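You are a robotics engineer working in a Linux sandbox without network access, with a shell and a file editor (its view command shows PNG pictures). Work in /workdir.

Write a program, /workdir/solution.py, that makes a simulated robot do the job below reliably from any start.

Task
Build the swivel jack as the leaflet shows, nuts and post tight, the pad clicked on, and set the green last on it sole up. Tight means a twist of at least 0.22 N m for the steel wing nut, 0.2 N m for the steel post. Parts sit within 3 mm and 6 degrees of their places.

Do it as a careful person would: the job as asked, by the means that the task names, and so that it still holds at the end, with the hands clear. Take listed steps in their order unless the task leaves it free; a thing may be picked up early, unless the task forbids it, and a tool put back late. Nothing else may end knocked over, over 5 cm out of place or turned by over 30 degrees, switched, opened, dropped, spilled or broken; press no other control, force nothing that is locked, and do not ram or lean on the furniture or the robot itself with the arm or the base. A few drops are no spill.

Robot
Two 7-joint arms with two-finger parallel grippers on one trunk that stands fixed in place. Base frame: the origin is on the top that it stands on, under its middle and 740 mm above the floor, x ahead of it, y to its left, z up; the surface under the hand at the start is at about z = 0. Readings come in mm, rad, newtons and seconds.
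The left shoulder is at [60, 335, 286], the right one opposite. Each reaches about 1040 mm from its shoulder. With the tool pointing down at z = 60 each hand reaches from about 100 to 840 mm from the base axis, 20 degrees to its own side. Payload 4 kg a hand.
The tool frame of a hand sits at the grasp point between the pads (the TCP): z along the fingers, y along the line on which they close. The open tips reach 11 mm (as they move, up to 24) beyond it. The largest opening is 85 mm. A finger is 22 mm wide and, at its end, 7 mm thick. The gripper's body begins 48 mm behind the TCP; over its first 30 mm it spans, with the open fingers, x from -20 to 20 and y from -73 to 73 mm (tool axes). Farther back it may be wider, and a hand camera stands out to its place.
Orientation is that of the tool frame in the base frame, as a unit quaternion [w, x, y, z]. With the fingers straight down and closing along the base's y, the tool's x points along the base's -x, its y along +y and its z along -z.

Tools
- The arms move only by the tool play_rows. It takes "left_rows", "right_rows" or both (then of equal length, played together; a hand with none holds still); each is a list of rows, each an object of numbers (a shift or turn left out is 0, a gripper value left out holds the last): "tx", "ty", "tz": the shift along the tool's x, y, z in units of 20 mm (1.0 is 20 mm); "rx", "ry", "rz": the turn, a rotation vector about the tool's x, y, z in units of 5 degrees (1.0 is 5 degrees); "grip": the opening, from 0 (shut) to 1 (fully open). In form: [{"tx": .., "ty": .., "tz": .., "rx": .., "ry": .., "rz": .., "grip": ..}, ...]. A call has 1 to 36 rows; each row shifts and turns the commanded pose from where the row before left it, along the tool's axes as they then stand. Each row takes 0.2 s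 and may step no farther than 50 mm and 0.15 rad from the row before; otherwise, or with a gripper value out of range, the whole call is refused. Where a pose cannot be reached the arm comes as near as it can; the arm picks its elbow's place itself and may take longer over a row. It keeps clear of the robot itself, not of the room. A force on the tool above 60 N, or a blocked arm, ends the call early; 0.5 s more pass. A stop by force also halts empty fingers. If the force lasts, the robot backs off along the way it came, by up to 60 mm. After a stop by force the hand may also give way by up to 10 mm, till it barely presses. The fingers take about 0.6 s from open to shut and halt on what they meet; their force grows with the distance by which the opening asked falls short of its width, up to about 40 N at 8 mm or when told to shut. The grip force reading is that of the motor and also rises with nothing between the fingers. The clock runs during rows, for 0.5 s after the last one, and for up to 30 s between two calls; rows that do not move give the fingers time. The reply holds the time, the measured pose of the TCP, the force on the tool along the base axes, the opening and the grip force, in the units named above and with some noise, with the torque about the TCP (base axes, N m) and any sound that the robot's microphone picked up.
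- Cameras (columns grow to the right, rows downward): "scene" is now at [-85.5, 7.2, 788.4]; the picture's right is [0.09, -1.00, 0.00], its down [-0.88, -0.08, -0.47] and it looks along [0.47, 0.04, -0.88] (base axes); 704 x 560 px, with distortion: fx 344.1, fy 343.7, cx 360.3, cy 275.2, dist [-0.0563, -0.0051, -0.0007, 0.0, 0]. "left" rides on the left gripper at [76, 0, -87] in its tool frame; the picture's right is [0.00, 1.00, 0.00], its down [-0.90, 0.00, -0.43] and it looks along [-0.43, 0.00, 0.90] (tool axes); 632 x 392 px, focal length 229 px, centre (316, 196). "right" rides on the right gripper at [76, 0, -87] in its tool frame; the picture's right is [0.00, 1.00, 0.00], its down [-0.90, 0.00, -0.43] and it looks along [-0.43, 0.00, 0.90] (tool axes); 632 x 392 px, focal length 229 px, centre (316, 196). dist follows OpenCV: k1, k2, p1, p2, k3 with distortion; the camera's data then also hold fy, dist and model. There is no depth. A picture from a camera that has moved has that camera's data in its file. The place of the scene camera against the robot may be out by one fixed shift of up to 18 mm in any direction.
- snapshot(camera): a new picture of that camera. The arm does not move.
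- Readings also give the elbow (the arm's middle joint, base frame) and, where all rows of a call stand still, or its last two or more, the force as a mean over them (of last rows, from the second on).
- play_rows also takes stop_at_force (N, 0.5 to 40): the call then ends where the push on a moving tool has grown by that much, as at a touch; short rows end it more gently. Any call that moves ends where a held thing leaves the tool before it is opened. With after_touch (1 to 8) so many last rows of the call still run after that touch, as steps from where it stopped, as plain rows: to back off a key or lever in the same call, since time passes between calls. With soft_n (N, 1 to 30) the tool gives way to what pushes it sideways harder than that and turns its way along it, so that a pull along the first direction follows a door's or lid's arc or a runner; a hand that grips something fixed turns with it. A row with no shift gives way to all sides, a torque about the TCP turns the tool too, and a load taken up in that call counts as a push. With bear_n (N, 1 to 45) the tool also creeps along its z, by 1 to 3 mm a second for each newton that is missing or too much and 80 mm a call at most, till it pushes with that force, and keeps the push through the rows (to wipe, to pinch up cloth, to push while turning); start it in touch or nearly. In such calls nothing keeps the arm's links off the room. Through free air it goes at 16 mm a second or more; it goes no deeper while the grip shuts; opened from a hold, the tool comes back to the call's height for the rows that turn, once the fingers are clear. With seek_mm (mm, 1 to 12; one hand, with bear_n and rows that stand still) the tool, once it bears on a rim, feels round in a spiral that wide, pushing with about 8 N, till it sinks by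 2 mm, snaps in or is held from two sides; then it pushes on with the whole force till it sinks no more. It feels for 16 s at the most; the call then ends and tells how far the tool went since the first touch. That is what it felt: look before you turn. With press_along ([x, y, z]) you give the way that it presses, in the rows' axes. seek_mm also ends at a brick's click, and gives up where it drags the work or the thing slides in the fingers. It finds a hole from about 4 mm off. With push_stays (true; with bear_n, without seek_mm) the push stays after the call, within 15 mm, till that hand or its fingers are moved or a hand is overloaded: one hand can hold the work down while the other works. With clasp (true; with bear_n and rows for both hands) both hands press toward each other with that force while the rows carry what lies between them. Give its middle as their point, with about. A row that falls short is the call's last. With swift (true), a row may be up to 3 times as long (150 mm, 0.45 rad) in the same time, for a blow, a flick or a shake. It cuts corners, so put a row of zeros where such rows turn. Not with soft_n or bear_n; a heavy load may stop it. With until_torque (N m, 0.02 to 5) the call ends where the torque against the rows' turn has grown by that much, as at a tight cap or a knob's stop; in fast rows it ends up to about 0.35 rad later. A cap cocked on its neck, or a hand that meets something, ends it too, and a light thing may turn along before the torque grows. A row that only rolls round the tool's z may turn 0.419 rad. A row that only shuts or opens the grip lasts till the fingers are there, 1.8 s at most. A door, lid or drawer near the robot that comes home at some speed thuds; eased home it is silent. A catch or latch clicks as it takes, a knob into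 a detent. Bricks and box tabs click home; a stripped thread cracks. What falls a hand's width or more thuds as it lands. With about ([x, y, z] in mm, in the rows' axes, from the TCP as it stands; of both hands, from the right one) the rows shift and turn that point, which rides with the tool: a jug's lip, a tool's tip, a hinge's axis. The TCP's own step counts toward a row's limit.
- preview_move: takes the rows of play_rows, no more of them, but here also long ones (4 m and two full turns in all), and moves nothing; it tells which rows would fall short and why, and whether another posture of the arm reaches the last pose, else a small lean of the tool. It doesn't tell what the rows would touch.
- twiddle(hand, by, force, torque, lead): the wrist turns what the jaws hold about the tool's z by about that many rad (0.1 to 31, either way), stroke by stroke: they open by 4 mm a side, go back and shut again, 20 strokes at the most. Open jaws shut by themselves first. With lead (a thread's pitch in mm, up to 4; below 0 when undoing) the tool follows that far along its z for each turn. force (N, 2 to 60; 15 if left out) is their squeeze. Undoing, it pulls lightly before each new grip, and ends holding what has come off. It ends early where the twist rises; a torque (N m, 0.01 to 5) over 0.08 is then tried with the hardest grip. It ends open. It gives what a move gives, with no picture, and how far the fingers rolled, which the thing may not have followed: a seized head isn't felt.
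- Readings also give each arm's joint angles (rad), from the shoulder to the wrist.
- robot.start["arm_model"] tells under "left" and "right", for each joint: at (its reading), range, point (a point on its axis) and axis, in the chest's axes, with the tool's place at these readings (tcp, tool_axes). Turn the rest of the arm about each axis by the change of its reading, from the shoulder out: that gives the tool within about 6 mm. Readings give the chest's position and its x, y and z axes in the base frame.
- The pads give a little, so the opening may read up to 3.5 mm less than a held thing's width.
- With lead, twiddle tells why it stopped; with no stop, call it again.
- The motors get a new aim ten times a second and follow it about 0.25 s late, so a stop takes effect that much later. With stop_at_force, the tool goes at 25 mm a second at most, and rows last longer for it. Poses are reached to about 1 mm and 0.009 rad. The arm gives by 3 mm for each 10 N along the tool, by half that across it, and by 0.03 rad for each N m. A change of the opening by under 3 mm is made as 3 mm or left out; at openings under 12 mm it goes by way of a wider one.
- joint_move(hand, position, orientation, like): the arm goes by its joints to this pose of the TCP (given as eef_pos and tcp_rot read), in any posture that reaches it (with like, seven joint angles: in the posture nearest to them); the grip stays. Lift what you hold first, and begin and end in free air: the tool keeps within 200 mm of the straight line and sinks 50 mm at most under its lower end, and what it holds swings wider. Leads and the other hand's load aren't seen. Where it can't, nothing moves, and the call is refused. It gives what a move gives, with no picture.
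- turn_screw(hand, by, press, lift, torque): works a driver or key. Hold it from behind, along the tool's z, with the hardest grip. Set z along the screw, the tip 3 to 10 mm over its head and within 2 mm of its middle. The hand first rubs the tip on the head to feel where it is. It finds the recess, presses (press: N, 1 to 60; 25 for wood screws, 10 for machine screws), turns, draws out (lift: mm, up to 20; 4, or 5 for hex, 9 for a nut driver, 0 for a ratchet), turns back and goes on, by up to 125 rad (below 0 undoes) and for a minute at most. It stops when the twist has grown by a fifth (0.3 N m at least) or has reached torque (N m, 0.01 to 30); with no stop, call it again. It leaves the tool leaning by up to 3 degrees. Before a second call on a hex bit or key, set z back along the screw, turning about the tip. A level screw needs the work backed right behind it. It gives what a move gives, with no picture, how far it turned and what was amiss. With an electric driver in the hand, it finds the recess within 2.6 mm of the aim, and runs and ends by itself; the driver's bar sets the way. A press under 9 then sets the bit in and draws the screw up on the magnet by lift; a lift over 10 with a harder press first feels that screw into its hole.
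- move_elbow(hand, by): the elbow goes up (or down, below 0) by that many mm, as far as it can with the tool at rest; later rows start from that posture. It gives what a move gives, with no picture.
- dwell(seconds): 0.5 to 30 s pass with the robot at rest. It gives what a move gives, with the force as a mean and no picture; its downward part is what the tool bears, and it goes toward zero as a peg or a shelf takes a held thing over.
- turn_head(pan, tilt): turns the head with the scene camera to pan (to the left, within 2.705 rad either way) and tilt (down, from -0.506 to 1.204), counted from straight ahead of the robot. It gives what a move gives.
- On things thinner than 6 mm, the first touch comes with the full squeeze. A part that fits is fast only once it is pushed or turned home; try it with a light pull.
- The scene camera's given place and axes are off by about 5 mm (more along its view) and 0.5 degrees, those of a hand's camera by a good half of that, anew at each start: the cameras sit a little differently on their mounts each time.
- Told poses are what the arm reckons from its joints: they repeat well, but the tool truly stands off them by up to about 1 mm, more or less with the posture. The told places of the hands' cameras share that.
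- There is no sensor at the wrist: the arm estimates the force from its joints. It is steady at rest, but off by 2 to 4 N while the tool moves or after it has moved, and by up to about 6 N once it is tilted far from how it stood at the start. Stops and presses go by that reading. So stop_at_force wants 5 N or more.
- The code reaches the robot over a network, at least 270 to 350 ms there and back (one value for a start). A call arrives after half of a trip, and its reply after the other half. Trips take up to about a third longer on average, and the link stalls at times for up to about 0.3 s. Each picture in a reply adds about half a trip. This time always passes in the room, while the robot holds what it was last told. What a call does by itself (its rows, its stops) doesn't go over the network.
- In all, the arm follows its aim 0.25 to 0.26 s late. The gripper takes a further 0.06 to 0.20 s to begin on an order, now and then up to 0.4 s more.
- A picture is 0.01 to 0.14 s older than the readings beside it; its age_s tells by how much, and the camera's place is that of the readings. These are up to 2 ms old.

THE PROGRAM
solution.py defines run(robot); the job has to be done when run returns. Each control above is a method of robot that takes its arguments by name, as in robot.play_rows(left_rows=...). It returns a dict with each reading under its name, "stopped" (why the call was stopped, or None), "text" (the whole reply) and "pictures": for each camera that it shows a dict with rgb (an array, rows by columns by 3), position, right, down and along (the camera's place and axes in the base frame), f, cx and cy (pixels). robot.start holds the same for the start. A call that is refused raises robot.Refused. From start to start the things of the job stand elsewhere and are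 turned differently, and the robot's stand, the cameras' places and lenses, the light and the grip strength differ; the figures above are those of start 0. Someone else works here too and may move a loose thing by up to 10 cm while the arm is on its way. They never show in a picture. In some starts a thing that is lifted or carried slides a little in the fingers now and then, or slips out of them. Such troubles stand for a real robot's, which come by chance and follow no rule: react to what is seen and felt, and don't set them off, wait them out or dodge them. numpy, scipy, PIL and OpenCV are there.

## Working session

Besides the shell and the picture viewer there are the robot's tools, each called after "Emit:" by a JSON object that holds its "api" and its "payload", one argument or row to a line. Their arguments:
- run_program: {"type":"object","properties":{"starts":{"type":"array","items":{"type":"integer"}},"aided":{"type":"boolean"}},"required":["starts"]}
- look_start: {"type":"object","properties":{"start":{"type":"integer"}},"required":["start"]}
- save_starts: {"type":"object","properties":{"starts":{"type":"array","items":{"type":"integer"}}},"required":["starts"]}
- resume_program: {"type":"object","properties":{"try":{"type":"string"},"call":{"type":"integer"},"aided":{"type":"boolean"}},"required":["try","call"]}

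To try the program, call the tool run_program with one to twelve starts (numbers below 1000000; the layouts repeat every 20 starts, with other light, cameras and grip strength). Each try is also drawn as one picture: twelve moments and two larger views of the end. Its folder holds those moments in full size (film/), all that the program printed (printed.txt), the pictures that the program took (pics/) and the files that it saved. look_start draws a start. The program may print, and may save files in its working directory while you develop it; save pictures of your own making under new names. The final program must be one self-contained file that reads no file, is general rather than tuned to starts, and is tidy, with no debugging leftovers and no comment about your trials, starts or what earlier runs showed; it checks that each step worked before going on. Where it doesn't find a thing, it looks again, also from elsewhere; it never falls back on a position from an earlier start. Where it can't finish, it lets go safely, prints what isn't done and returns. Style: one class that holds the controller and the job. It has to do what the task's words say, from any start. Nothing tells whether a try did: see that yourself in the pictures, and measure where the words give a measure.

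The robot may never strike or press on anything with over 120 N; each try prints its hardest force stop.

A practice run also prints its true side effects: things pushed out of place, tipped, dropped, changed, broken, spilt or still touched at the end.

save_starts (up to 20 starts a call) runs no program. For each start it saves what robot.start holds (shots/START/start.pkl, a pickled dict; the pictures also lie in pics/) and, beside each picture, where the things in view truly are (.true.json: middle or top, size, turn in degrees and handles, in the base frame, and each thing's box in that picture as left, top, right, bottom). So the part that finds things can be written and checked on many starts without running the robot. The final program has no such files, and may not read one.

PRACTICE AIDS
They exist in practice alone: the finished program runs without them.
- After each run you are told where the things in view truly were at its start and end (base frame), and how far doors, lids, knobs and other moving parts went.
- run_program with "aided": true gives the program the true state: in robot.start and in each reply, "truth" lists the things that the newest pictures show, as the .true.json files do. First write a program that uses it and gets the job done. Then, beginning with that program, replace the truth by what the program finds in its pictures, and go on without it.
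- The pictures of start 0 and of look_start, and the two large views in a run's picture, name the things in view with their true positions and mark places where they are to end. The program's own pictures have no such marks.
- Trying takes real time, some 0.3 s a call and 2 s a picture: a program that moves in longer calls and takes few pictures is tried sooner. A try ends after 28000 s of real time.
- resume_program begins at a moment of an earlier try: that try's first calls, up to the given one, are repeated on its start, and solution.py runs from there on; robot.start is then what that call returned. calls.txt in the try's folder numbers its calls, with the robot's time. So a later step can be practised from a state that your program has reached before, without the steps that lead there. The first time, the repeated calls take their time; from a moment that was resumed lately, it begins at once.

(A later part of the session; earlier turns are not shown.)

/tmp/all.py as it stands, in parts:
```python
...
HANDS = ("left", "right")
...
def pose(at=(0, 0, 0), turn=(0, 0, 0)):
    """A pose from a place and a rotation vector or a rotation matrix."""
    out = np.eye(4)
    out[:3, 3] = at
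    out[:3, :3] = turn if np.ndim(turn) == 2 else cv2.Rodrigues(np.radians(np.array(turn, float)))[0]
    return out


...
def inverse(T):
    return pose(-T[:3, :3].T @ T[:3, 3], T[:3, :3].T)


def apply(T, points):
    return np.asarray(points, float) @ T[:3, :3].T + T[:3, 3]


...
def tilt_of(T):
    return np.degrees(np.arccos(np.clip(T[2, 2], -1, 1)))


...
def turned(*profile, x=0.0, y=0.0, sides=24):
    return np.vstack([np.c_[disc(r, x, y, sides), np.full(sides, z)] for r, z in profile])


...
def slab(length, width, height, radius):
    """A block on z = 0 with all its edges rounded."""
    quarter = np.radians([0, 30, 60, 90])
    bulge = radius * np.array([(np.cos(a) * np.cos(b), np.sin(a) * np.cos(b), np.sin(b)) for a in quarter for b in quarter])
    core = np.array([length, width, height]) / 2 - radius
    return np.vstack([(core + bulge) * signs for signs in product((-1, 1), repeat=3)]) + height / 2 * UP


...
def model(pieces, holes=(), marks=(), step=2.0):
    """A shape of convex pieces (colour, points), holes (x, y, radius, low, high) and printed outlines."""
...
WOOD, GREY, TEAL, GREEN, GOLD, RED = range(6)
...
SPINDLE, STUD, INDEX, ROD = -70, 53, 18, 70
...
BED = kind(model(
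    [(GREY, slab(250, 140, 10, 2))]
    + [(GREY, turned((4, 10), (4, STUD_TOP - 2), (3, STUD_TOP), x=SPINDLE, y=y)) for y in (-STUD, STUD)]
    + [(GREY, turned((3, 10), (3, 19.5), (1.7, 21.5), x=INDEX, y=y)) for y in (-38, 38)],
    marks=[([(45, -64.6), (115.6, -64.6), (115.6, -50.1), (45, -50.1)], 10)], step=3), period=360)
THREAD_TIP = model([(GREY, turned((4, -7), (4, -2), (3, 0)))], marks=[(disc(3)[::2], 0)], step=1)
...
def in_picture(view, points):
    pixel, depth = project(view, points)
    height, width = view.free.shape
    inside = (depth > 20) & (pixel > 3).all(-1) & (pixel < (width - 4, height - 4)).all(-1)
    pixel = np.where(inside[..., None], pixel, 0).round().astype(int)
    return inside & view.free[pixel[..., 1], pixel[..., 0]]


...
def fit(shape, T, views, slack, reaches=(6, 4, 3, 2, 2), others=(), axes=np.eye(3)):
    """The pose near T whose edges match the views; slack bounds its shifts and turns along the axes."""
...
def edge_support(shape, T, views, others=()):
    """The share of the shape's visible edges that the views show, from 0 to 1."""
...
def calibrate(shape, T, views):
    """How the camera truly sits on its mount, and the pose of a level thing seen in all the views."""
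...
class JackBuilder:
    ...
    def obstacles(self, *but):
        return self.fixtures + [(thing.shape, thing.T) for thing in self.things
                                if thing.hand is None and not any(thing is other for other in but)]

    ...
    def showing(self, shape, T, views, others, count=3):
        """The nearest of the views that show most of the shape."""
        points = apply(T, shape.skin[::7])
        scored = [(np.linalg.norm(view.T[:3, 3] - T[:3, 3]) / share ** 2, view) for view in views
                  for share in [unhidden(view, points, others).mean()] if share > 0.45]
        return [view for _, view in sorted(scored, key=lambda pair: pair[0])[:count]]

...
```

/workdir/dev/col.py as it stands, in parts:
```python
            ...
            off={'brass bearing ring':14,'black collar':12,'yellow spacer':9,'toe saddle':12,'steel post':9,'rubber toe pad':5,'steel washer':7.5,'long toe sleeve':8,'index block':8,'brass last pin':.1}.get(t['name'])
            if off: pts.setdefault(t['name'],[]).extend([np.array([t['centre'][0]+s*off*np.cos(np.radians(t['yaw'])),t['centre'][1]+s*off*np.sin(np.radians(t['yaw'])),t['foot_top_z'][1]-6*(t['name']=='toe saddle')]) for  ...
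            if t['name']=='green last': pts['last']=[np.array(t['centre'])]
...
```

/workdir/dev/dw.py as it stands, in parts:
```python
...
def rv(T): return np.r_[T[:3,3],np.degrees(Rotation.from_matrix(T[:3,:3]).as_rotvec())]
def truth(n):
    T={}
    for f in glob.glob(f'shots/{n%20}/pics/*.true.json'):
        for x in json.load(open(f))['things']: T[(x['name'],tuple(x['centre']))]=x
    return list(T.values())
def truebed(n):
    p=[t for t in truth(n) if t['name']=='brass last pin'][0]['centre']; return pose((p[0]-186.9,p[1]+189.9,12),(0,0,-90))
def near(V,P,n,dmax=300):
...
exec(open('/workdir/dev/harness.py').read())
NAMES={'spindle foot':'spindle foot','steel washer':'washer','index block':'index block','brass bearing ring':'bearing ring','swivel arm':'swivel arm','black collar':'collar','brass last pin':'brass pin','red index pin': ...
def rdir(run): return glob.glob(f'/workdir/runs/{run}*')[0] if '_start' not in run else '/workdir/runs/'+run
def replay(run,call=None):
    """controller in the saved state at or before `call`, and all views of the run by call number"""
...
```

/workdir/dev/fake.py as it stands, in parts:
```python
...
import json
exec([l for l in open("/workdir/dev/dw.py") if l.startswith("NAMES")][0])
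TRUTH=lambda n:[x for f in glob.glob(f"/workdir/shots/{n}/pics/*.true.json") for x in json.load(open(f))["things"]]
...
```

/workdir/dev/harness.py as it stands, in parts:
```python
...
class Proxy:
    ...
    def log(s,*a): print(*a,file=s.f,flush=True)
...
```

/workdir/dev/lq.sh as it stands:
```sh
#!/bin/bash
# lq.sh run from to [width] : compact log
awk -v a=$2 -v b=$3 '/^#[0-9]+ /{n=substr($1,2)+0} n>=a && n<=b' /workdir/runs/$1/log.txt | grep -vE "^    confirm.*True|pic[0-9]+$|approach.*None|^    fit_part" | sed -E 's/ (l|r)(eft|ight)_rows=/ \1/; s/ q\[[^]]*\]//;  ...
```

```bash
cd /workdir; cat src/h_job.py; cat src/d_find.py
```

```text
    def survey(self):
        """Finds the bed, calibrates both hand cameras on it and notes where the parts lie."""
        T = self.find_bed(self.view_of("scene", self.robot.start["pictures"]["scene"]))
        for hand, y in product(HANDS, (100, 300, -100)):
            if T is None:
                self.make_way(hand)
                view = self.look_at(hand, (300, y, 20), distance=380)
                T = self.find_bed(view) if view else None
        if T is None:
            raise RuntimeError("the bed plate was not found")
        self.set_out(T)
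        views = []
        for hand, side, nearest in (("right", 1, -130), ("left", -1, -30)):
            self.make_way(hand)
            lookouts = [(260 * side, 150, 180, 300), (260 * side, nearest, 180, 300), (20 * side, 0, 180 + 85 * side, 250),
                        (0, 20 - 70 * side, 180, 280), (0, 0, 180 - 85 * side, 250)]
            seen = [self.look_at(hand, apply(T, (x, y, 0)), [yaw, yaw - 25, yaw + 25], distance)
                    for x, y, yaw, distance in lookouts]
            seen = [view for view in seen if view]
            starts = [T] + [place for place in map(self.find_bed, seen[-3:]) if place is not None]
            starts.append(part_way(starts[-1], starts[min(1, len(starts) - 1)], 0.5))
            T = max((calibrate(BED, start, seen) for start in starts), key=lambda fitted: fitted.support).T
            self.mount[hand] = calibrate(BED, T, seen).mount
            if edge_support(BED, T, seen) < 0.25:
                raise RuntimeError(f"the {hand} camera does not see the bed plate clearly")
            self.set_out(T)
            views += seen
        self.spot(self.missing(), views)

    def loose(self, name, near=None):
        """A loose part of that name; it is searched for from more and more places if none is known."""
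        spots = [apply(self.bed.T, (x, y, 0)) for x in (300, 100, -120, -330, 480, -500) for y in (170, 20, -140)]
        if near is not None:
            spots = 2 * [np.r_[near[:2], 15]] + sorted(spots, key=lambda spot: np.linalg.norm(spot - near))
        views = []
        for number, spot in enumerate([None, *spots]):
            if spot is not None:
                hand = "left" if spot[1] > 150 else "right"
                self.make_way(hand)
                view = self.look_at(hand, spot, list(180 + (-1) ** number * np.array([40, 0, 80, -40])), 250)
                views = (views + [view] * (view is not None))[-3:]
                self.spot(self.missing(), views)
            found = [thing for thing in self.things if thing.name == name and not thing.built]
            if found:
                return max(found, key=lambda thing: thing.score)
        raise RuntimeError(f"the {name} was not found")

    def knows(self, thing):
        return any(thing is other for other in self.things)

    def forget(self, thing):
        self.things = [other for other in self.things if other is not thing]

    def confirm(self, thing, view):
        """Measures a loose thing again with a new view. False if it is no longer there."""
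        shape, others, views = thing.shape, self.obstacles(thing), [view, *thing.views[:2]]
        T = fit(shape, thing.T, [view], (3, 3, 0.5, 1, 1, 5), (6, 4, 3, 2), others)
        score, T = self.measure(shape, T, views, others)
        if score < 0.3:
            score, T = self.measure(shape, T, views, others, True)
        fresh = self.likeness(shape, T, [view], others)
        if fresh < 0.35 and shape.radius < 40:  # it may have rolled since the earlier views
            pixel = project(view, apply(T, shape.solids[0].corners.mean(0)))[0]
            for start in self.guesses(shape, view, evidence_of(view, shape.colour, others), pixel):
                rival, place = self.measure(shape, start, [view], others)
                if rival > max(1.35 * fresh, shape.least):
                    score, fresh, T, views = rival, rival / 1.35, place, [view]
        if fresh < 0.7 * shape.least and edge_support(shape, T, [view], others) < 0.27:
            return False
        thing.T, thing.score, thing.views = T, max(score, 0.01), views
        return True

    def review(self, view, target):
        """Checks the loose things around the target in a new view, and finds again those that have moved.

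        A bystander that is neither confirmed nor found elsewhere stays an obstacle, with a score of 0.
        """
        around = [thing for thing in self.things if not thing.built and thing.hand is None and thing is not target
                  and gap(thing.T, target.T)[0] < 110 + thing.shape.radius
                  and unhidden(view, apply(thing.T, thing.shape.skin[::7]), self.obstacles(thing)).mean() > 0.8]
        doubted = [thing for thing in (*around, target) if not self.confirm(thing, view)]
        for thing in doubted:
            self.forget(thing)
        self.spot(self.missing(), [view])
        for thing in doubted:
            if thing is not target and thing.name in self.missing():
                thing.score = 0.0
                self.things.append(thing)

    # ------------------------------------------------------------ choosing a grip

    def aliases(self, thing):
        """The poses that describe the thing for a grip: a round one with its x downhill, a lying nut unrolled."""
        shape, poses = thing.shape, [thing.T]
        if shape.reversible:
            poses.append(thing.T @ pose(2 * shape.middle * UP, UPSIDE_DOWN))
            poses = [T for T in poses if T[2, 2] > -0.3]
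        if not shape.period:
            return [T @ spin(heading(-T[2, :3]) if tilt_of(T) > 1 else -heading(T[:3, 0])) for T in poses]
        if thing.name == "wing nut" and tilt_of(thing.T) > 60:
            return [T @ spin(heading(T[2, :3]) - 90) for T in poses]
        return poses

    def grips(self, thing, place):
        """Ways to hold the thing clear of its floor and its seat, as (cost, its pose, the tool in its frame, width)."""
        shape, seat = thing.shape, place.seats()[0]
        under = apply(seat, shape.corners)[:, 2].min() + 2.0 - place.drop
        for T, hold in product(self.aliases(thing), shape.holds):
            line, later, tip = T @ hold.frame, seat @ hold.frame, finger_tip(hold.width)
            lying = tilt_of(line) > 60
            tips = box((-11, 11), np.outer((-1, 1), (hold.width / 2, hold.width / 2 + 15)).ravel(), (tip,))
            for yaw, lean, offset in product(range(0, 360, hold.step), LEANS, (0, 5, -5)):
                grip = pointing_down(yaw, lean) @ pose((offset, 0, (15 if lying else hold.depth) - tip))
                slant, seat_slant = slant_of(line @ grip), slant_of(later @ grip)
                if slant > (hold.slant if lying else 57) or seat_slant > place.slant or offset and (lying or not lean):
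                    continue
                if lying:  # the fingers' lowest corner goes under the middle of the line
                    corner = apply(grip, tips[apply(line @ grip, tips)[:, 2].argmin()])
                    grip = shifted(grip, -corner[2] * min(1, slant / 30) * UP)
                for where, floor in ((later, under), (line, None)):
                    points = apply(where @ grip, tips)
                    floor = self.floor_under(points, 1) + shape.floor_gap if floor is None else floor
                    way = unit(where[2, :3] - where[2, :3] @ grip[:3, 1] * grip[:3, 1])
                    grip = shifted(grip, way * max(0, *floor - points[:, 2]) / max(0.3, where[2, :3] @ way))
                along = apply(inverse(grip), np.outer(np.linspace(-0.5, 0.5, 21), hold.length * UP))
                held = ((np.abs(along[:, 0]) < 10) & (along[:, 2] < tip)).mean() * hold.length
                if held > 2.2:
                    cost = (seat_slant / 30) ** 2 + (slant / 40) ** 2 + 5 / held + abs(offset) / 25
                    cost += 6 * abs((line @ grip)[2, 1]) * lying + 2 * (hold is not shape.holds[0])
                    yield cost, T, hold.frame @ grip, hold.width

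    def shun(self, hand, T):
        self.shunned.append((hand, T))

    def wariness(self, hand, T):
        """A cost for poses like those at which this hand has failed before, or with the wrist where it was then."""
        return sum(1.2 * (np.array(gap(T, failed)) < (25, 20)).all() + 0.7 * (np.linalg.norm(wrist_of(T) - wrist_of(failed)) < 40)
                   for other, failed in self.shunned if other == hand)

    def fits_at(self, hand, T, opening, others, rises=(0, 12, 30, 55)):
        """Whether the open hand comes down to T without touching anything."""
        return all(clearance(hand_shape(opening), shifted(T, rise * UP), others, 3) > 0.6 for rise in rises)

    def landing(self, hand, thing, place, grip, width, start):
        """The best of the place's seats for this grip, as (cost, the thing's pose there), or None."""
        options, others = [], self.obstacles(thing)
        for seat, yaw in product(place.seats(), range(0, 360, place.keyed or 15)):
            seat = pose(seat[:3, 3], (spin(yaw) @ seat)[:3, :3])
            T = shifted(seat @ grip, place.drop * UP)
            cost = strain_at(hand, T, shifted(T, (place.entry + 40) * UP), *rolled(T, place.sweep, 120))
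            cost += abs(winding(hand, T) - place.sweep / 2) / 30 if place.sweep else overwound(hand, T)
            options.append((cost + abs(unwound(hand, start, T)) / 200 + self.wariness(hand, T), seat, T))
        for cost, seat, T in sorted(options, key=lambda option: option[0]):
            if cost < 5 and self.fits_at(hand, T, width + 7, others) and clearance(
                    thing.shape, shifted(seat, (place.entry + 2) * UP), others, 3) > -1 and all(
                    clearance(hand_shape(width), shifted(S, 30 * UP), self.fixtures[:1], 30) > 25
                    for S in (T, *rolled(T, place.sweep, 45))):
                return cost, seat
        return None

    def plans(self, thing, place):
        """Grips with which one hand can both take the thing and put it in its place, the best first."""
        options, others, landings, ready = [], self.obstacles(thing), {}, []
        for (cost, T, grip, width), hand in product(self.grips(thing, place), HANDS):
            at = T @ grip
            cost += abs(unwound(hand, self.tool(hand), at)) / 200 + gap(self.tool(hand), at)[0] / 500
            options.append((cost + overwound(hand, at), hand, T, grip, width))
        for cost, hand, T, grip, width in sorted(options, key=lambda option: option[0]):
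            while ready and ready[0].cost < cost + 0.3:
                yield ready.pop(0)
            at = T @ grip
            cost += strain_at(hand, at, shifted(at, 60 * UP)) + self.wariness(hand, at)
            key = hand, *grip[2].round(2), round(heading(grip[:3, 1])) * bool(place.keyed)
            if cost == np.inf or landings.get(key, True) is None:
                continue
            spare = next((spare for spare in (18, 11, 6) if self.fits_at(
                hand, at, min(width + spare, FULLY_OPEN), [*others, (thing.shape, T)])), None)
            if spare is not None and self.fits_at(hand, at, width + 2, others, (1.5 - thing.shape.floor_gap,)):
                landings[key] = self.landing(hand, thing, place, grip, width, at)
                if landings[key] is not None:
                    ready.append(Record(cost=cost + landings[key][0] + (18 - spare) / 10, hand=hand, at=at, grip=grip,
                                        width=width, opening=width + spare, seat=landings[key][1]))
                    ready.sort(key=lambda plan: plan.cost)
        yield from ready

    # ------------------------------------------------------------ picking up and putting in

    def hover(self, hand, T, least):
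        """T raised by at least that much, and until the hand is well clear of everything."""
        poses = [shifted(T, rise * UP) for rise in least + np.arange(0, 121, 10)]
        return max(poses, key=lambda T: min(12, round(self.room(hand, T, 13) / 2) * 2))

    def rehearsed(self, plan, place):
        """Whether the arm, as it now stands, can go on to the grip and from there to the seat."""
        goal = plan.seat @ plan.grip
        over = shifted(goal, (place.entry + 40) * UP)
        return self.in_reach(plan.hand, [self.aimed[plan.hand], plan.at, *course(
            plan.hand, self.aimed[plan.hand], over, over[2, 3], pace=(90, 30)), goal, *rolled(goal, place.sweep, 60)])

    def approach(self, thing, place):
        """Brings a hand over the thing and measures it from there. Returns the plan, or None if there is none."""
        from_above = False
        for _ in range(8):
            plan = next(self.plans(thing, place), None)
            if plan is None:
                return None
            hand, view = plan.hand, None
            self.make_way(hand)
            if slant_of(plan.at) > 25 and not from_above:
                yaw = yaw_between(pointing_down(0), upright(plan.at))
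                view = self.look_at(hand, apply(thing.T, thing.shape.middle), [yaw, yaw + 40, yaw - 40], 190, (0, -15))
            elif self.travel(hand, self.hover(hand, plan.at, 65), [plan.at], FULLY_OPEN):
                view = self.look(hand)
            else:
                self.shun(hand, plan.at)
            from_above = True
            if view is not None:
                self.review(view, thing)
                if not self.knows(thing):
                    return None
                plan = next((plan for plan in islice(self.plans(thing, place), 6) if plan.hand == hand and (
                    gap(plan.at, self.tool(hand))[1] < 13 and np.hypot(*(plan.at - self.tool(hand))[:2, 3]) < 15)), None)
                if plan and self.rehearsed(plan, place):
                    plan.pinpointed = place.fine and slant_of(plan.at) < 15
                    if plan.pinpointed:
                        T, share = self.pinpoint(hand, thing.shape, thing.T, view, lambda: self.obstacles(thing))
                        plan.at = shifted(plan.at, (T - thing.T)[:3, 3] - share)
                    return plan
                if plan:
                    self.shun(hand, plan.seat @ plan.grip)
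        return None

# ---------------------------------------------------------------- finding things by colour

def chroma(rgb):
    tones = np.log(cv2.GaussianBlur(rgb.astype(np.float32), (0, 0), 0.7) + 6)
    return tones[..., ::2] - tones[..., 1:2]


def wood_tint(view):
    """The colour cast of the bench top, which fills most of a view from above."""
    rows, columns = np.nonzero(view.free[::4, ::4])
    spots = on_level(view, 4 * np.c_[columns, rows], 0)
    bench = (np.abs(spots[:, :2] - (300, 100)) < (220, 500)).all(1)
    tints = view.chroma[::4, ::4][rows[bench], columns[bench]]
    warmth = tints[:, 0] - tints[:, 1]
    return np.median(tints[warmth > np.percentile(warmth, 40)], axis=0)


def colours_of(tints):
    """The colour of each pixel, from its tint against the wood's."""
    red, blue = np.moveaxis(tints, -1, 0)
    return np.select([(red < -0.4) & (red + blue < -0.6), red < -0.27, (blue < -0.27) & (red < 0.3),
                      (red > 0.25) & (blue > -0.1 - red / 5), blue - 0.6 * red > 0.21],
                     [GREEN, TEAL, GOLD, RED, GREY], WOOD).astype(np.uint8)


def fill(canvas, pixels, value):
    outline = cv2.convexHull((np.clip(pixels, -2e4, 2e4) * 16).astype(np.int32))
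    cv2.fillConvexPoly(canvas, outline, value, shift=4)


def paint(canvas, shape, T, view, corner=(0, 0), value=None):
    """Draws the shape's pieces from the back to the front, each in its colour or all in one value."""
    pieces = [(apply(T, piece.corners), piece.colour) for piece in shape.solids]
    for points, colour in sorted(pieces, key=lambda piece: -piece[0].mean(0) @ view.T[:3, 2]):
        depth = (points - view.T[:3, 3]) @ view.T[:3, 2] - 30
        ahead = depth > 0
        share = depth[ahead, None] / (depth[ahead, None] - depth[~ahead])
        cut = points[ahead, None] + share[..., None] * (points[~ahead] - points[ahead, None])
        if ahead.any():
            pixels = project(view, np.vstack([points[ahead], cut.reshape(-1, 3)]))[0]
            fill(canvas, pixels - corner, colour if value is None else value)


def colour_match(shape, T, view, evidence, reach=0):
    """How well the shape's outline fits the evidence of its colour, and the best shift in pixels."""
    corners = apply(T, shape.corners)
    pixels = project(view, corners)[0]
    corner, size = np.floor(pixels.min(0)) - 5, np.ceil(np.ptp(pixels, axis=0)).astype(int) + 11
    if size.max() > 700:
        return 0.0, np.zeros(2)
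    drawn = np.zeros(size[::-1], np.uint8)
    paint(drawn, shape, T, view, corner)
    inside, covered = (drawn == shape.colour).astype(np.float32), (drawn > 0).astype(np.uint8)
    if shape.colour == GREY:  # steel mirrors the wood except where it faces up
        top = np.full(size[::-1], 0.15, np.float32)
        fill(top, pixels[corners[:, 2] > corners[:, 2].max() - 9 * np.sin(np.radians(tilt_of(T))) - 1] - corner, 1)
        inside *= top
    for x, y, radius, low, high in shape.holes:
        z = high if T[2, 2] > 0 else low
        if z is not None:
            fill(inside, project(view, apply(T, turned((radius, z), x=x, y=y, sides=12)))[0] - corner, 0)
    around = cv2.dilate(covered, np.ones((7, 7), np.uint8)) > covered
    stencil = (inside / max(inside.sum(), 1) - around / max(around.sum(), 1)).astype(np.float32)
    window = cv2.warpAffine(evidence, np.c_[np.eye(2), reach - corner], tuple(size + 2 * reach),
                            flags=cv2.INTER_NEAREST, borderValue=0.3)
    _, best, _, at = cv2.minMaxLoc(cv2.matchTemplate(window, stencil, cv2.TM_CCORR))
    return max(best, 0.0), np.array(at, float) - reach


def evidence_of(view, colour, others):
    """1 where the view shows the colour, 0 where not, and a little where other things are in the way."""
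    covered = (~view.free).astype(np.uint8)
    for shape, T in others:
        if shape.solids[0].colour != WOOD:
            paint(covered, shape, T, view, value=1)
    covered = cv2.dilate(covered, np.ones((3, 3), np.uint8)) > 0
    return np.where(covered, 0.3, view.colours == colour).astype(np.float32)


def blobs(view, evidence):
    """Patches of the colour, as their pixel and their area in mm2 on the bench."""
    mask = cv2.morphologyEx((evidence > 0.5).astype(np.uint8), cv2.MORPH_OPEN, np.ones((2, 2), np.uint8))
    _, _, stats, centres = cv2.connectedComponentsWithStats(cv2.dilate(mask, np.ones((3, 3), np.uint8)))
    depth = project(view, on_level(view, centres[1:], 20))[1]
    return zip(centres[1:], stats[1:, cv2.CC_STAT_AREA] * (depth / view.f) ** 2)
```

```bash
cd /workdir; cat > /tmp/p3.py <<'E'
exec(open('/workdir/dev/dw.py').read())
def mkbed(th,stud=24,dow=11.5,r=2):
    return model([(GREY, slab(250, 140, th, r))]
    + [(GREY, turned((4, th), (4, th+stud - 2), (3, th+stud), x=SPINDLE, y=y)) for y in (-STUD, STUD)]
    + [(GREY, turned((3, th), (3, th+dow-2), (1.7, th+dow), x=INDEX, y=y)) for y in (-38, 38)],
    marks=[([(45, -64.6), (115.6, -64.6), (115.6, -50.1), (45, -50.1)], th)], step=3)
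for run,n in (('015_start1',1),('015_start6',6),('015_start0',0),('015_start5',5)):
    J,V=replay(run,36)
    for hand in HANDS:
        vs=[v for k,v in V.items() if k<=35 and v.hand==hand]
        for th,z in ((10,12),(12,12),(10,14)):
            B=mkbed(th); T=J.bed.T.copy(); T[2,3]=z
            c=calibrate(B,T,vs)
            errs=[]
            for t in J.things:
                if t.name in('bearing ring','saddle','pad','spacer','swivel arm','spindle foot','collar') and tilt_of(t.T)<3:
                    seen=J.showing(t.shape,t.T,vs,J.obstacles(t),4)
                    if len(seen)>=2:
                        F=fit(t.shape,t.T,seen,(5,5,5,.01,.01,5),(5,4,3,2,2),J.obstacles(t)); errs.append(f'{t.name[:4]} {F[2,3]-t.T[2,3]:.1f}')
            print(run,hand,th,z,'sup %.3f'%c.support,rv(c.mount),c.T[:3,3],errs)
E
python3 /tmp/p3.py
```

```text
015_start1 left 10 12 sup 0.581 [-1.7  1.5  5.8 -0.1  0.1 -0.2] [251.4 213.1  12. ] ['spin -2.1', 'swiv -1.3']
015_start1 left 12 12 sup 0.550 [-1.6  1.3  3.6 -0.1  0.  -0.1] [251.4 213.2  12. ] ['spin 0.1', 'swiv 0.2']
015_start1 left 10 14 sup 0.579 [-1.5  1.5  3.6 -0.1  0.  -0.1] [251.5 213.1  14. ] ['spin 0.2', 'swiv 0.3']
015_start1 right 10 12 sup 0.540 [-2.5 -0.3 -2.1  0.2  0.2 -0. ] [251.  214.5  12. ] ['spin -2.4', 'swiv -2.4', 'spac -2.6', 'spac -3.0', 'coll -3.1']
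015_start1 right 12 12 sup 0.542 [-3.1  0.1 -4.   0.1  0.4 -0. ] [251.1 214.   12. ] ['spin -0.6', 'swiv 0.1', 'spac 0.3', 'spac 0.0', 'coll -0.5']
015_start1 right 10 14 sup 0.552 [-3.   0.1 -4.   0.1  0.4 -0. ] [251.1 214.   14. ] ['spin -0.6', 'swiv 0.1', 'spac 0.3', 'spac 0.0', 'coll -0.4']
015_start6 left 10 12 sup 0.517 [ 0.6 -2.5 -5.6 -0.1  0.   0.3] [302.2 112.2  12. ] ['swiv -2.5', 'spin -2.8', 'spac -1.7']
015_start6 left 12 12 sup 0.515 [ 0.7 -2.6 -7.6 -0.1 -0.   0.4] [302.2 112.2  12. ] ['swiv -0.5', 'spin -0.5', 'spac 0.2']
015_start6 left 10 14 sup 0.528 [ 0.6 -2.5 -7.6 -0.1 -0.   0.4] [302.2 112.2  14. ] ['swiv -0.5', 'spin -0.5', 'spac 0.2']
015_start6 right 10 12 sup 0.545 [-3.4  0.6 -3.8  0.  -0.4  0. ] [301.  111.8  12. ] ['swiv -2.2', 'spin -2.6', 'spac -1.2', 'spac -1.1', 'bear -1.8']
015_start6 right 12 12 sup 0.547 [-3.5  1.2 -5.8  0.1 -0.4  0.1] [301.  111.7  12. ] ['swiv -0.2', 'spin -1.3', 'spac 0.9', 'spac 0.9', 'bear 0.2']
015_start6 right 10 14 sup 0.553 [-3.5  1.  -5.8  0.  -0.3  0.1] [301.  111.7  14. ] ['swiv -0.1', 'spin -1.2', 'spac 0.8', 'spac 1.0', 'bear 0.3']
015_start0 left 10 12 sup 0.505 [-5.4  1.3  4.  -0.   0.1 -0.2] [251.5  62.8  12. ] ['swiv -1.9', 'spin -2.1', 'spac -2.6', 'spac -2.0']
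015_start0 left 12 12 sup 0.481 [-5.4  2.   2.2  0.   0.  -0.1] [251.4  62.6  12. ] ['swiv -0.1', 'spin -0.4', 'spac -0.7', 'spac -0.1']
015_start0 left 10 14 sup 0.506 [-5.5  1.8  2.1  0.   0.1 -0.1] [251.4  62.6  14. ] ['swiv -0.1', 'spin -0.3', 'spac -0.6', 'spac 0.0']
015_start0 right 10 12 sup 0.590 [-0.3 -2.  -0.6  0.5  0.  -0.2] [251.4  62.8  12. ] ['spin -2.4', 'sadd -1.4', 'spac -1.6', 'spac -1.7', 'bear -1.9', 'coll -1.9']
015_start0 right 12 12 sup 0.580 [-0.3 -1.1 -2.4  0.5  0.  -0. ] [251.5  62.6  12. ] ['spin -0.8', 'sadd 1.1', 'spac 0.5', 'spac 0.4', 'bear 0.3', 'coll 0.4']
015_start0 right 10 14 sup 0.597 [-0.3 -1.1 -2.4  0.5  0.  -0. ] [251.5  62.7  14. ] ['spin -0.7', 'sadd 1.1', 'spac 0.6', 'spac 0.4', 'bear 0.3', 'coll 0.4']
015_start5 left 10 12 sup 0.627 [-1.9 -0.4  7.5  0.  -0.3 -0.2] [251.3 163.   12. ] ['swiv -1.4', 'spin -1.4', 'spac -2.8']
015_start5 left 12 12 sup 0.608 [-1.8 -0.2  5.5  0.  -0.3 -0.1] [251.3 162.9  12. ] ['swiv 0.8', 'spin 0.6', 'spac -0.7']
015_start5 left 10 14 sup 0.628 [-1.9 -0.2  5.6  0.  -0.3 -0.1] [251.3 162.8  14. ] ['swiv 0.8', 'spin 0.6', 'spac -0.7']
015_start5 right 10 12 sup 0.635 [-1.5 -0.1  4.2  0.1 -0.1  0. ] [250.7 164.   12. ] ['swiv -1.9', 'spin -2.2', 'pad -2.7', 'spac -1.7', 'coll -1.6']
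015_start5 right 12 12 sup 0.629 [-1.7  0.6  2.2  0.2 -0.   0. ] [250.7 163.7  12. ] ['swiv 0.7', 'spin -0.9', 'pad -0.2', 'spac 0.6', 'coll 0.4']
015_start5 right 10 14 sup 0.636 [-1.7  0.4  2.2  0.1 -0.   0. ] [250.7 163.7  14. ] ['swiv 0.7', 'spin -0.7', 'pad -0.4', 'spac 0.6', 'coll 0.5']
```

```bash
cd /workdir; cat > /tmp/p4.py <<'E'
exec(open('/workdir/dev/dw.py').read())
for run,n in (('015_start1',1),('015_start6',6),('015_start0',0),('015_start5',5)):
    J,V=replay(run,36); T=J.bed.T.copy(); T[2,3]=14
    for hand in HANDS:
        vs=[v for k,v in V.items() if k<=35 and v.hand==hand]
        c=calibrate(BED,T,vs)
        for k,v in V.items():
            if v.hand==hand: v.T=v.told@c.mount
    ends=[int(l.split('call')[1].split()[0]) for l in open(f'runs/{run}/log.txt') if l.startswith('=====')]
    T=c.T
    out=[]
    for y in (-STUD,STUD):
        P=T@pose((SPINDLE,y,33.5))
        vs=[v for k,v in V.items() if k<=ends[2] and np.linalg.norm(v.T[:3,3]-P[:3,3])<300 and in_picture(v,P[None,:3,3]).all() and not (ends[1]<k<ends[2] and 0)]
        vs=[v for v in vs if edge_support(THREAD_TIP,fit(THREAD_TIP,P,[v],(1,1,1,.01,.01,.01),(3,2,2)),[v])>.2]
        F=fit(THREAD_TIP,P,vs,(2,2,3,.01,.01,.01),(3,3,2,2,2))
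        out.append((len(vs),apply(inverse(T),F[:3,3]),round(edge_support(THREAD_TIP,F,vs),2)))
    print(run,out)
    print('  ',[(t['name'],t['foot_top_z']) for t in truth(n) if t['name'] in('steel washer','brass last pin')])
E
python3 /tmp/p4.py; grep -n "finger_tip" -A6 src/e_arm.py | head -40
```

```text
015_start1 [(6, array([-69.4, -52.5,  33.4]), np.float64(0.38)), (10, array([-69.3,  54. ,  32.6]), np.float64(0.34))]
   [('steel washer', [20.0, 24.0]), ('steel washer', [20.0, 24.0]), ('brass last pin', [12.0, 54.0])]
015_start6 [(6, array([-70.5, -52.8,  32.5]), np.float64(0.32)), (9, array([-70.5,  54.1,  32.8]), np.float64(0.4))]
   [('steel washer', [20.0, 24.0]), ('steel washer', [20.0, 24.0]), ('brass last pin', [12.0, 54.0])]
015_start0 [(8, array([-70.2, -53.3,  33.1]), np.float64(0.45)), (10, array([-70.3,  52.9,  33.4]), np.float64(0.41))]
   [('steel washer', [20.0, 24.0]), ('steel washer', [20.0, 24.0]), ('brass last pin', [12.0, 54.0])]
015_start5 [(8, array([-69.4, -52.5,  33.2]), np.float64(0.37)), (10, array([-68.9,  53.8,  33.5]), np.float64(0.39))]
   [('steel washer', [20.0, 24.0]), ('brass last pin', [12.0, 54.0])]
16:def finger_tip(width):
17-    """How far the tips reach beyond the TCP at this opening."""
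18-    return np.sqrt(57.15 ** 2 - (width / 2 - 5.8) ** 2) - 32.8
19-
20-
21-@lru_cache(maxsize=None)
22-def hand_model(width):
23:    half, tip, knuckle = width / 2, finger_tip(width), 65 + width / 8.5
24-    finger = [(half, tip), (half + 7, tip), (half + 13, tip - 30), (half, tip - 38)]
25-    links = [(half + 3, tip - 38), (half + 16, tip - 28), (half + 35, tip - 40), (knuckle, -57), (knuckle, -85),
26-             (12, -85), (12, -60)]
27-    pieces = [[(x, side * y, z) for y, z in outline for x in (-thick, thick)]
28-              for outline, thick in ((finger, 11), (links, 20)) for side in (-1, 1)]
29-    pieces += [np.vstack([box((-20, 20), (-42, 42), (-47,)), turned((42, -66), (42, -160), sides=12)]),
```

```bash
cd /workdir; dev/lq.sh 015_start5 126 330 150 | grep -vE "pinpoint|regard.*still" | head -190
```

```text
 refit_bed [-0.2 0.2 0. ] yaw-0.03 sup0.63 True
 refit washer [-0.3 -0.1 0. ] sup0.50
 seated <washer [303.2 232.6 31.9 -0.3] s0.43> left [303.6 232.5 31.8 -0.2] -> True 
===== fit_part washer done at call 126 t 211.9
#128 t220 l10 p[209.9,-52.6,99.3] F[2.2,1.7,-0.7] Mz-0.03 w85.3 
 approach <wing nut [198.6 -67.3 20.2 11.6 106.9 97.3] s0.36> . -> <plan left c6.2 at[207.7 -52.4 34.8] lean90 slant0 open56> 
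#131 t225 l14 sf=9 p[208.0,-52.6,34.2] F[-0.7,0.0,0.5] Mz0.11 w56.3 
#132 t227 l1 p[208.5,-53.1,35.4] F[2.2,-1.5,3.0] Mz0.03 w36.8 
 held wing nut w36.8 in_hand [-5.8 0.1 14. ] seems [-0.7 0. 0.9] turn 1.4
#134 t229 l3 p[208.1,-52.8,74.8] F[0.5,2.7,-1.8] Mz-0.03 w36.8 
 take -> True 
#136 t231 l17 p[315.1,-113.9,72.8] F[-1.3,-0.2,-1.5] Mz0.07 w0.0 r5 the held thing left the tool
#137 t232 l1 p[315.1,-113.9,72.7] F[-1.3,0.6,-1.1] Mz0.06 w0.0 
#139 t242 l18 p[335.2,640.5,290.8] F[-1.4,0.2,-0.2] Mz-0.02 w0.0 
#141 t247 r16 p[153.0,4.7,169.9] F[0.3,0.5,-1.8] Mz0.06 w85.3 
 spot -> None <wing nut [131.7 12.1 8.2 3.5 125.7 125.7] s0.43>
#143 t256 c5 move_elbow hand=right by=99.67013575756798 p[153.0,5.0,170.7] F[1.5,0.0,0.4] Mz-0.18 w85.3 
#145 t261 r16 p[334.7,-639.7,289.0] F[1.0,0.6,-0.6] Mz-0.11 w85.3 
#146 t264 move_elbow hand=right by=55.97581077976906 p[335.0,-639.8,288.6] F[0.1,-0.3,-0.3] Mz-0.12 w85.3 
#148 t269 l16 p[137.1,14.2,83.2] F[-1.9,0.3,0.8] Mz-0.06 w0.0 
#149 t270 l3 p[137.3,15.1,52.1] F[-0.7,-0.5,3.1] Mz0.03 w0.0 
#150 t273 l10 sf=6 p[135.5,14.1,40.7] F[1.9,1.2,0.9] Mz0.08 w0.0 r9 FORCE
 lower h=-2.3 of 6 off(tool) [-0. 0.7]
#151 t275 l6 bear_n=7 p[151.7,-11.8,36.5] F[-2.1,2.6,0.7] Mz-0.08 w0.0 
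#152 t277 l3 p[150.5,-12.8,97.2] F[0.3,2.5,-0.8] Mz-0.01 w0.0 
 nudge <wing nut [146.7 -13.9 8.2 3.5 125.7 125.7] s0.43> -> None 
#154 t282 l16 p[334.5,640.2,289.6] F[-3.4,0.5,0.4] Mz0.05 w0.0 
#156 t285 r10 p[428.5,-743.6,329.9] F[-1.4,-0.1,-0.5] Mz-0.13 w85.3 
#157 t291 joint_move hand=right p[427.6,-744.0,330.0] F[0.4,0.4,1.0] Mz-0.2 w85.3 
 untwist right 2.30 -> True 
#159 t298 r25 p[138.3,7.7,171.6] F[1.8,-0.5,-0.1] Mz-0.18 w85.3 
 spot -> None <wing nut [134.2 2.1 -0. 28.4] s0.55>
#162 t305 r6 p[140.8,-3.7,153.3] F[1.5,0.5,1.0] Mz0.0 w85.3 
 approach <wing nut [134.5 2.4 0. 28.2] s0.46> . -> <plan right c3.5 at[138. -4.2 37.3] lean24 slant24 open49> 
#165 t312 r25 sf=9 p[138.6,-4.5,37.0] F[1.5,-0.1,0.9] Mz0.07 w49.3 
#166 t314 r1 p[138.8,-4.3,37.4] F[1.5,0.3,1.4] Mz0.02 w38.0 
 held wing nut w38.0 in_hand [4.4 -0.1 27.6] seems [-0.2 -0.1 0.3] turn -1.4
#168 t316 r3 p[139.0,-4.4,77.2] F[1.4,-0.2,0.2] Mz0.18 w38.0 
 take -> True 
#170 t318 r5 p[329.4,-54.1,84.9] F[0.4,1.2,-0.5] Mz-0.04 w38.0 
#171 t320 r3 p[329.1,-53.4,56.2] F[2.4,1.0,1.5] Mz-0.02 w38.0 
#172 t322 r7 sf=6 p[328.7,-52.6,49.7] F[1.1,0.0,3.2] Mz0.25 w38.0 
 lower h=0.3 of 4 off(tool) [-0.8 -0.4]
 set_down right . [328.7 -53.5 49.4 -143.4 82.9 30. ] -> True 
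#173 t323 r1 p[328.4,-52.8,48.4] F[0.4,1.0,0.9] Mz0.27 w47.6 
#174 t325 r3 p[328.4,-53.5,93.3] F[0.5,1.1,-0.4] Mz0.03 w47.6 
#176 t327 r3 p[325.9,-45.7,112.4] F[0.2,0.8,-0.5] Mz-0.05 w85.3 
 spot -> None <wing nut [245. -122.2 20.2 84.5 -31. -1.9] s0.45>
#180 t332 r12 p[324.3,-45.5,112.7] F[0.7,0.1,0.4] Mz-0.22 w85.3 
#183 t336 r12 p[325.3,-46.3,112.2] F[0.9,1.3,-0.3] Mz-0.03 w85.3 
 approach <wing nut [324.9 -46.4 12. 30.4] s0.46> . -> <plan right c4.4 at[324.7 -46.1 47.8] lean0 slant0 open56> 
#184 t340 r14 sf=9 p[324.9,-46.6,47.5] F[1.4,1.2,1.1] Mz-0.23 w56.3 
#185 t342 r1 p[325.0,-46.5,47.9] F[1.6,1.4,1.3] Mz-0.24 w38.0 
 held wing nut w38.0 in_hand [-0.5 -0.2 25.2] seems [1.5 0. -0.9] turn -0.9
#187 t344 r3 p[324.6,-46.2,87.8] F[1.3,0.4,-1.0] Mz-0.14 w38.0 
 take -> True 
#189 t350 r22 p[197.5,233.9,118.6] F[2.0,0.0,0.4] Mz-0.23 w38.0 
 regard wing nut SLID [-1. 0.3 4.2] turn -0.7 sup 0.52
 refit_bed [0.6 0.2 0.3] yaw0.05 sup0.59 True
 refit thread [0. 0.2 -0. ] sup0.47
#192 t354 r14 p[198.2,233.4,118.1] F[1.1,-0.1,0.6] Mz-0.17 w38.0 
#195 t359 r14 p[198.2,233.2,117.6] F[0.6,1.1,-0.4] Mz0.03 w38.0 
#196 t361 r3 p[198.3,235.0,89.7] F[2.0,0.7,0.6] Mz-0.12 w38.0 
#197 t363 r8 sf=7 p[198.4,234.7,86.5] F[1.8,0.6,-0.8] Mz-0.04 w0.0 r5 FORCE
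 lower h=10.7 of 11 off(tool) [-0.5 0.3]
#198 t368 r18 bear_n=5 p[198.1,231.4,83.2] F[-0.9,-1.3,5.0] Mz-0.01 w0.0 
#199 t369 r1 p[198.1,231.4,83.2] F[-1.1,-0.5,2.0] Mz-0.13 w0.0 
#200 t370 r1 p[198.6,231.6,84.4] F[0.9,0.1,-1.1] Mz-0.02 w0.0 
#201 t372 r1 p[198.7,231.6,86.6] F[1.3,0.5,-0.4] Mz0.13 w0.0 
#202 t373 r1 p[198.7,231.7,88.9] F[0.7,1.0,-1.1] Mz0.1 w0.0 
#203 t374 r1 p[199.1,232.2,83.8] F[1.1,-0.1,1.7] Mz-0.16 w0.0 
 holds_fast right -> False 
#204 t375 r1 p[199.1,232.2,83.8] F[1.5,0.4,2.2] Mz-0.16 w0.0 
 screw_on right . [198.1 235.1 75.8 127.6 126.9 -0. ] -> False 
#205 t377 r6 p[198.1,231.9,108.2] F[1.9,-0.4,-1.8] Mz0.01 w0.0 
#207 t386 r21 p[335.8,-639.1,287.9] F[0.3,2.0,-0.7] Mz0.03 w0.0 
#209 t393 l20 p[237.5,-137.7,97.8] F[-1.7,0.1,0.3] Mz0.1 w84.7 
 spot -> None <spacer [291.5 -223.4 12. 1.9] s0.56>
 approach <wing nut [244. -123.4 20.2 84.4 -31.2 -2.1] s0.40> . -> <plan left c5.9 at[237.6 -139.7 34.8] lean90 slant0 open56> 
#212 t398 l14 sf=9 p[235.6,-139.8,34.2] F[0.7,1.1,1.8] Mz0.05 w56.0 
#213 t400 l1 p[236.4,-140.0,35.0] F[-0.4,1.6,2.8] Mz0.07 w36.8 
 held wing nut w36.8 in_hand [-6.5 -0.1 14. ] seems [-2.3 0.1 2.2] turn -0.9
#215 t402 l3 p[236.2,-139.9,73.9] F[-0.7,-0.2,-2.1] Mz-0.08 w36.8 
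 take -> True 
#217 t407 l16 p[412.5,-161.9,71.5] F[0.1,0.4,-0.3] Mz-0.01 w36.8 
#218 t409 l3 p[412.6,-161.9,42.8] F[-2.2,0.6,-0.7] Mz0.21 w36.8 
#219 t411 l6 sf=6 p[413.0,-162.2,38.5] F[-4.0,1.5,4.1] Mz0.22 w36.8 
 lower h=2.1 of 4 off(tool) [2. 0.3]
 set_down left . [413.1 -161.8 36.4 112. -64.7 72.8] -> True 
#220 t413 l1 p[413.0,-162.1,38.2] F[-2.7,0.2,-0.7] Mz0.28 w46.1 
#221 t414 l3 p[413.1,-161.6,78.8] F[-2.4,0.0,-2.3] Mz0.21 w46.1 
#223 t422 l28 p[333.5,639.5,289.6] F[-0.6,-1.2,-0.6] Mz0.03 w46.1 
#225 t426 r12 p[418.0,-172.7,112.5] F[-0.2,0.8,0.4] Mz-0.07 w85.3 
#228 t430 r3 p[416.4,-165.3,111.6] F[0.7,-0.2,0.4] Mz-0.2 w85.3 
#232 t435 r12 p[416.3,-164.8,112.3] F[0.4,-0.2,0.2] Mz-0.09 w85.3 
#235 t439 r12 p[416.2,-165.1,111.6] F[0.3,0.2,0.6] Mz-0.11 w85.3 
 approach <wing nut [416.5 -165.3 12. 48.3] s0.47> . -> <plan right c4.3 at[416.1 -164.8 47.8] lean0 slant0 open56> 
#236 t443 r14 sf=9 p[415.8,-164.3,47.9] F[0.1,0.4,0.5] Mz0.11 w56.3 
#237 t445 r1 p[416.0,-164.1,48.4] F[0.1,0.4,0.8] Mz0.12 w38.0 
 held wing nut w38.0 in_hand [0.6 -0.2 25.6] seems [1.3 0. -0.3] turn -0.9
#239 t447 r3 p[415.7,-164.3,88.3] F[0.1,-0.5,-2.7] Mz-0.14 w38.0 
 take -> True 
#241 t453 r20 p[198.1,233.4,119.2] F[-0.4,0.1,-0.4] Mz-0.1 w38.0 
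 refit_bed [-0.3 0.3 -0.1] yaw-0.05 sup0.66 True
 refit thread [0. -0.2 0. ] sup0.43
#244 t457 r12 p[198.2,232.7,118.1] F[0.7,1.4,0.1] Mz-0.38 w38.0 
#247 t461 r12 p[198.6,232.5,118.6] F[1.3,-0.1,-0.8] Mz0.04 w38.0 
#248 t462 r3 p[198.4,235.7,96.5] F[-0.1,-1.0,14.9] Mz-0.25 w38.0 
#249 t464 r12 sf=7 p[199.6,236.9,93.2] F[0.6,-0.6,0.9] Mz-0.12 w38.0 r5 FORCE
 lower h=21.2 of 11 off(tool) [4.9 1.5]
#250 t470 r18 bear_n=5 p[203.8,234.5,90.8] F[2.9,-5.8,4.9] Mz-0.01 w38.0 
#251 t471 r1 p[203.7,234.7,91.0] F[3.6,-4.7,1.1] Mz-0.15 w38.0 
#252 t472 r1 p[203.4,235.8,92.0] F[4.2,-2.7,0.5] Mz-0.12 w38.0 
#253 t473 r1 p[202.0,237.1,94.5] F[3.5,-1.9,-0.3] Mz-0.16 w38.0 
#254 t474 r1 p[202.1,237.2,94.4] F[3.2,-4.2,4.7] Mz-0.13 w38.0 
 holds_fast right -> False 
#255 t478 r10 p[199.5,236.4,90.0] F[0.6,0.8,-0.7] Mz-0.02 w46.1 
#256 t480 r1 p[197.4,233.4,91.3] F[0.2,1.3,-0.1] Mz-0.08 w46.1 
#258 t482 r1 p[197.3,233.3,90.9] F[0.1,1.3,-0.1] Mz-0.09 w0.0 
#259 t488 r18 bear_n=5 p[197.7,233.7,82.3] F[0.7,-2.3,5.7] Mz0.07 w0.0 
#260 t489 r1 p[197.7,233.6,82.2] F[0.6,-0.8,2.1] Mz-0.09 w0.0 
#261 t490 r1 p[197.6,233.8,83.0] F[0.5,1.0,0.0] Mz-0.12 w0.0 
#262 t491 r1 p[197.3,234.5,85.5] F[0.9,0.5,-0.2] Mz-0.2 w0.0 
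#263 t492 r1 p[197.9,234.3,87.5] F[0.7,0.1,-0.3] Mz-0.12 w0.0 
#264 t493 r1 p[197.6,234.0,82.1] F[0.7,0.2,0.4] Mz0.11 w0.0 
 holds_fast right -> False 
#265 t494 r1 p[197.6,234.1,82.0] F[0.8,0.0,0.2] Mz0.12 w0.0 
 screw_on right . [198.1 232.4 72. -127.1 -127.5 -0. ] -> False 
#266 t496 r6 p[197.8,234.6,108.3] F[1.2,0.2,-1.1] Mz-0.2 w0.0 
#268 t502 r21 p[333.6,-639.5,289.1] F[-0.4,0.8,0.1] Mz-0.04 w0.0 
#270 t507 l13 p[216.9,218.1,168.9] F[-0.5,-0.4,0.4] Mz0.04 w85.3 
#273 t514 l16 p[145.0,189.6,156.1] F[-0.7,1.9,0.9] Mz-0.02 w85.3 
#276 t519 l14 p[257.6,292.1,167.7] F[1.8,0.9,-0.9] Mz-0.14 w85.3 
#279 t524 l12 p[333.1,639.5,289.7] F[0.8,-0.9,1.6] Mz-0.05 w85.3 
#281 t530 r18 p[218.6,106.1,152.0] F[-0.1,-0.1,0.4] Mz-0.1 w85.3 
#284 t535 r15 p[130.3,79.1,166.3] F[2.0,1.3,-0.5] Mz-0.15 w85.3 
#287 t542 r17 p[334.0,-638.7,289.3] F[-0.7,-0.6,-0.1] Mz-0.16 w85.3 
#289 t546 l14 p[368.0,326.6,152.4] F[0.1,1.9,-0.5] Mz-0.14 w85.3 
#292 t550 l13 p[258.4,483.3,167.8] F[1.1,-0.6,-1.2] Mz-0.02 w85.3 
#295 t556 l13 p[59.2,537.4,153.5] F[0.0,0.6,-0.4] Mz0.06 w85.3 
#298 t562 l14 p[333.5,640.4,289.5] F[-1.3,-0.4,0.8] Mz0.05 w85.3 
#300 t567 r15 p[369.6,18.6,152.2] F[0.3,1.0,-1.2] Mz-0.2 w85.3 
#303 t573 r15 p[334.7,-639.1,291.1] F[0.2,0.7,0.1] Mz-0.06 w85.3 
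#305 t577 l14 p[368.8,536.8,152.7] F[-0.7,1.8,2.4] Mz0.13 w85.3 
#308 t583 l14 p[334.9,639.1,289.6] F[-2.3,0.6,-0.8] Mz0.04 w85.3 
#310 t587 r12 p[258.4,-145.1,166.0] F[1.0,0.3,0.0] Mz-0.02 w85.3 
#313 t592 r11 p[98.9,-127.0,167.0] F[-0.8,0.6,1.2] Mz0.0 w85.3 
#316 t597 r13 p[367.8,-180.2,152.4] F[0.2,-0.5,0.5] Mz-0.14 w85.3 
 spot -> None <wing nut [227.1 308. 20.2 48. -83.9 -63.7] s0.22>
#319 t608 r14 p[334.9,-639.7,290.8] F[0.4,0.7,-0.2] Mz-0.19 w85.3 
#321 t612 l13 p[237.1,293.1,168.5] F[-0.1,3.6,0.6] Mz0.11 w85.3 
#324 t618 l20 p[206.0,242.9,156.4] F[-0.5,0.8,0.4] Mz-0.02 w85.3 
#327 t624 l18 p[259.4,293.1,167.5] F[1.6,0.3,-0.1] Mz0.01 w85.3 
#330 t628 l9 p[217.6,536.2,153.6] F[-0.5,1.9,-0.7] Mz-0.04 w85.3 
```

```bash
cd /workdir; for r in runs/01[2345]_*; do n=$(grep -c "take .*-> True" $r/log.txt); echo "$r takes=$n: $(grep -E "left the tool|SLID" $r/log.txt | sed -E 's/^(#[0-9]+).*left the tool.*/\1 LEFT/; s/ +/ /g' | tr '\n' ';' | cut -c1-400)"; done; grep -c . runs/014_start5/log.txt; grep -E "regard" runs/01[34]_*/log.txt | awk '{print}' | grep -vE "moved \[ ?-?[01]\.[0-9]? +-?[01]\.[0-9]? +-?[01]\.[0-9]? ?\]" | cut -c1-160 | head -20
```

```text
runs/012_start0 takes=7: 
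runs/012_start1 takes=3: 
runs/012_start3 takes=3: 
runs/012_start4 takes=8: 
runs/012_start5 takes=0: 
runs/012_start8 takes=7: 
runs/013_start0 takes=5: 
runs/013_start1 takes=5: 
runs/013_start2 takes=7: #162 LEFT;#567 LEFT;
runs/013_start3 takes=2: 
runs/013_start4 takes=11: 
runs/013_start5 takes=11: 
runs/013_start6 takes=4: 
runs/013_start8 takes=7: #62 LEFT;
runs/014_start0 takes=18: 
runs/014_start1 takes=20: 
runs/014_start5 takes=18: 
runs/014_start6 takes=19: #128 LEFT;#193 LEFT;
runs/015_start0 takes=6: #236 LEFT;
runs/015_start1 takes=22:  regard spindle foot SLID [1. 0.5 0.6] turn 0.1 sup 0.43;
runs/015_start5 takes=9: #136 LEFT; regard wing nut SLID [-1. 0.3 4.2] turn -0.7 sup 0.52;
runs/015_start6 takes=24: #58 LEFT;#176 LEFT; regard index pin SLID [ 0.1 1.5 -0.2] turn 0.2 sup 0.65; regard pad SLID [-5.1 0.4 9.7] turn 4.3 sup 0.47;
1105
runs/014_start0/log.txt:    regard swivel arm moved [-0.6  0.3  2. ] turn [-0.   0.1 -0.1] sup 0.42
runs/014_start0/log.txt:    regard post moved [-1.   0.4  3.8] turn [ 0.  -0.3  0. ] sup 0.39
runs/014_start0/log.txt:    regard pad moved [-3.2 -0.4  6.5] turn [ 0.  -2.4  0. ] sup 0.56
runs/014_start1/log.txt:    regard spindle foot moved [ 0.1 -0.3  2.4] turn [0.1 0.6 0.1] sup 0.42
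runs/014_start1/log.txt:    regard swivel arm moved [ 0.8 -0.3  3.3] turn [ 0.  -0.2  0.1] sup 0.43
runs/014_start1/log.txt:    regard collar moved [-1.7  0.2  4.8] turn [-0.  -0.9 -0. ] sup 0.48
runs/014_start1/log.txt:    regard index pin moved [4.  0.4 2.2] turn [0.  3.2 0. ] sup 0.72
runs/014_start1/log.txt:    regard index pin moved [-3.4 -0.1  4.9] turn [-0.  -0.5  0. ] sup 0.52
runs/014_start1/log.txt:    regard post moved [-1.4 -0.5  3.6] turn [-0.  -0.7 -0. ] sup 0.52
runs/014_start1/log.txt:    regard spacer moved [-1.5 -0.2  4.8] turn [ 0.  -1.5  0. ] sup 0.48
runs/014_start1/log.txt:    regard spacer moved [-2.1 -0.1  4.4] turn [-0. -0. -0.] sup 0.50
runs/014_start5/log.txt:    regard index block moved [ 2.2  0.  -0.1] turn [-0.   0.9 -0. ] sup 0.51
runs/014_start5/log.txt:    regard index pin moved [-1.9  0.2  4. ] turn [-0. -1.  0.] sup 0.62
runs/014_start5/log.txt:    regard post moved [-1.2 -0.4  3.1] turn [-0.   0.6  0. ] sup 0.65
runs/014_start5/log.txt:    regard spacer moved [-1.6 -0.3  3. ] turn [ 0.   0.5 -0. ] sup 0.65
runs/014_start5/log.txt:    regard pad moved [-4.  -0.4  6.4] turn [-0.  -2.9 -0. ] sup 0.69
runs/014_start6/log.txt:    regard spindle foot moved [-1.9  1.3  3.6] turn [-0.1  0.2 -0.2] sup 0.37
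runs/014_start6/log.txt:    regard post moved [-1.9  0.2  3.9] turn [-0.   0.3 -0. ] sup 0.40
runs/014_start6/log.txt:    regard sleeve moved [-1.5 -0.6  3.4] turn [-0.   0.1 -0. ] sup 0.61
runs/014_start6/log.txt:    regard spacer moved [-2.2  0.1  4.9] turn [-0.  -0.1  0. ] sup 0.44
```

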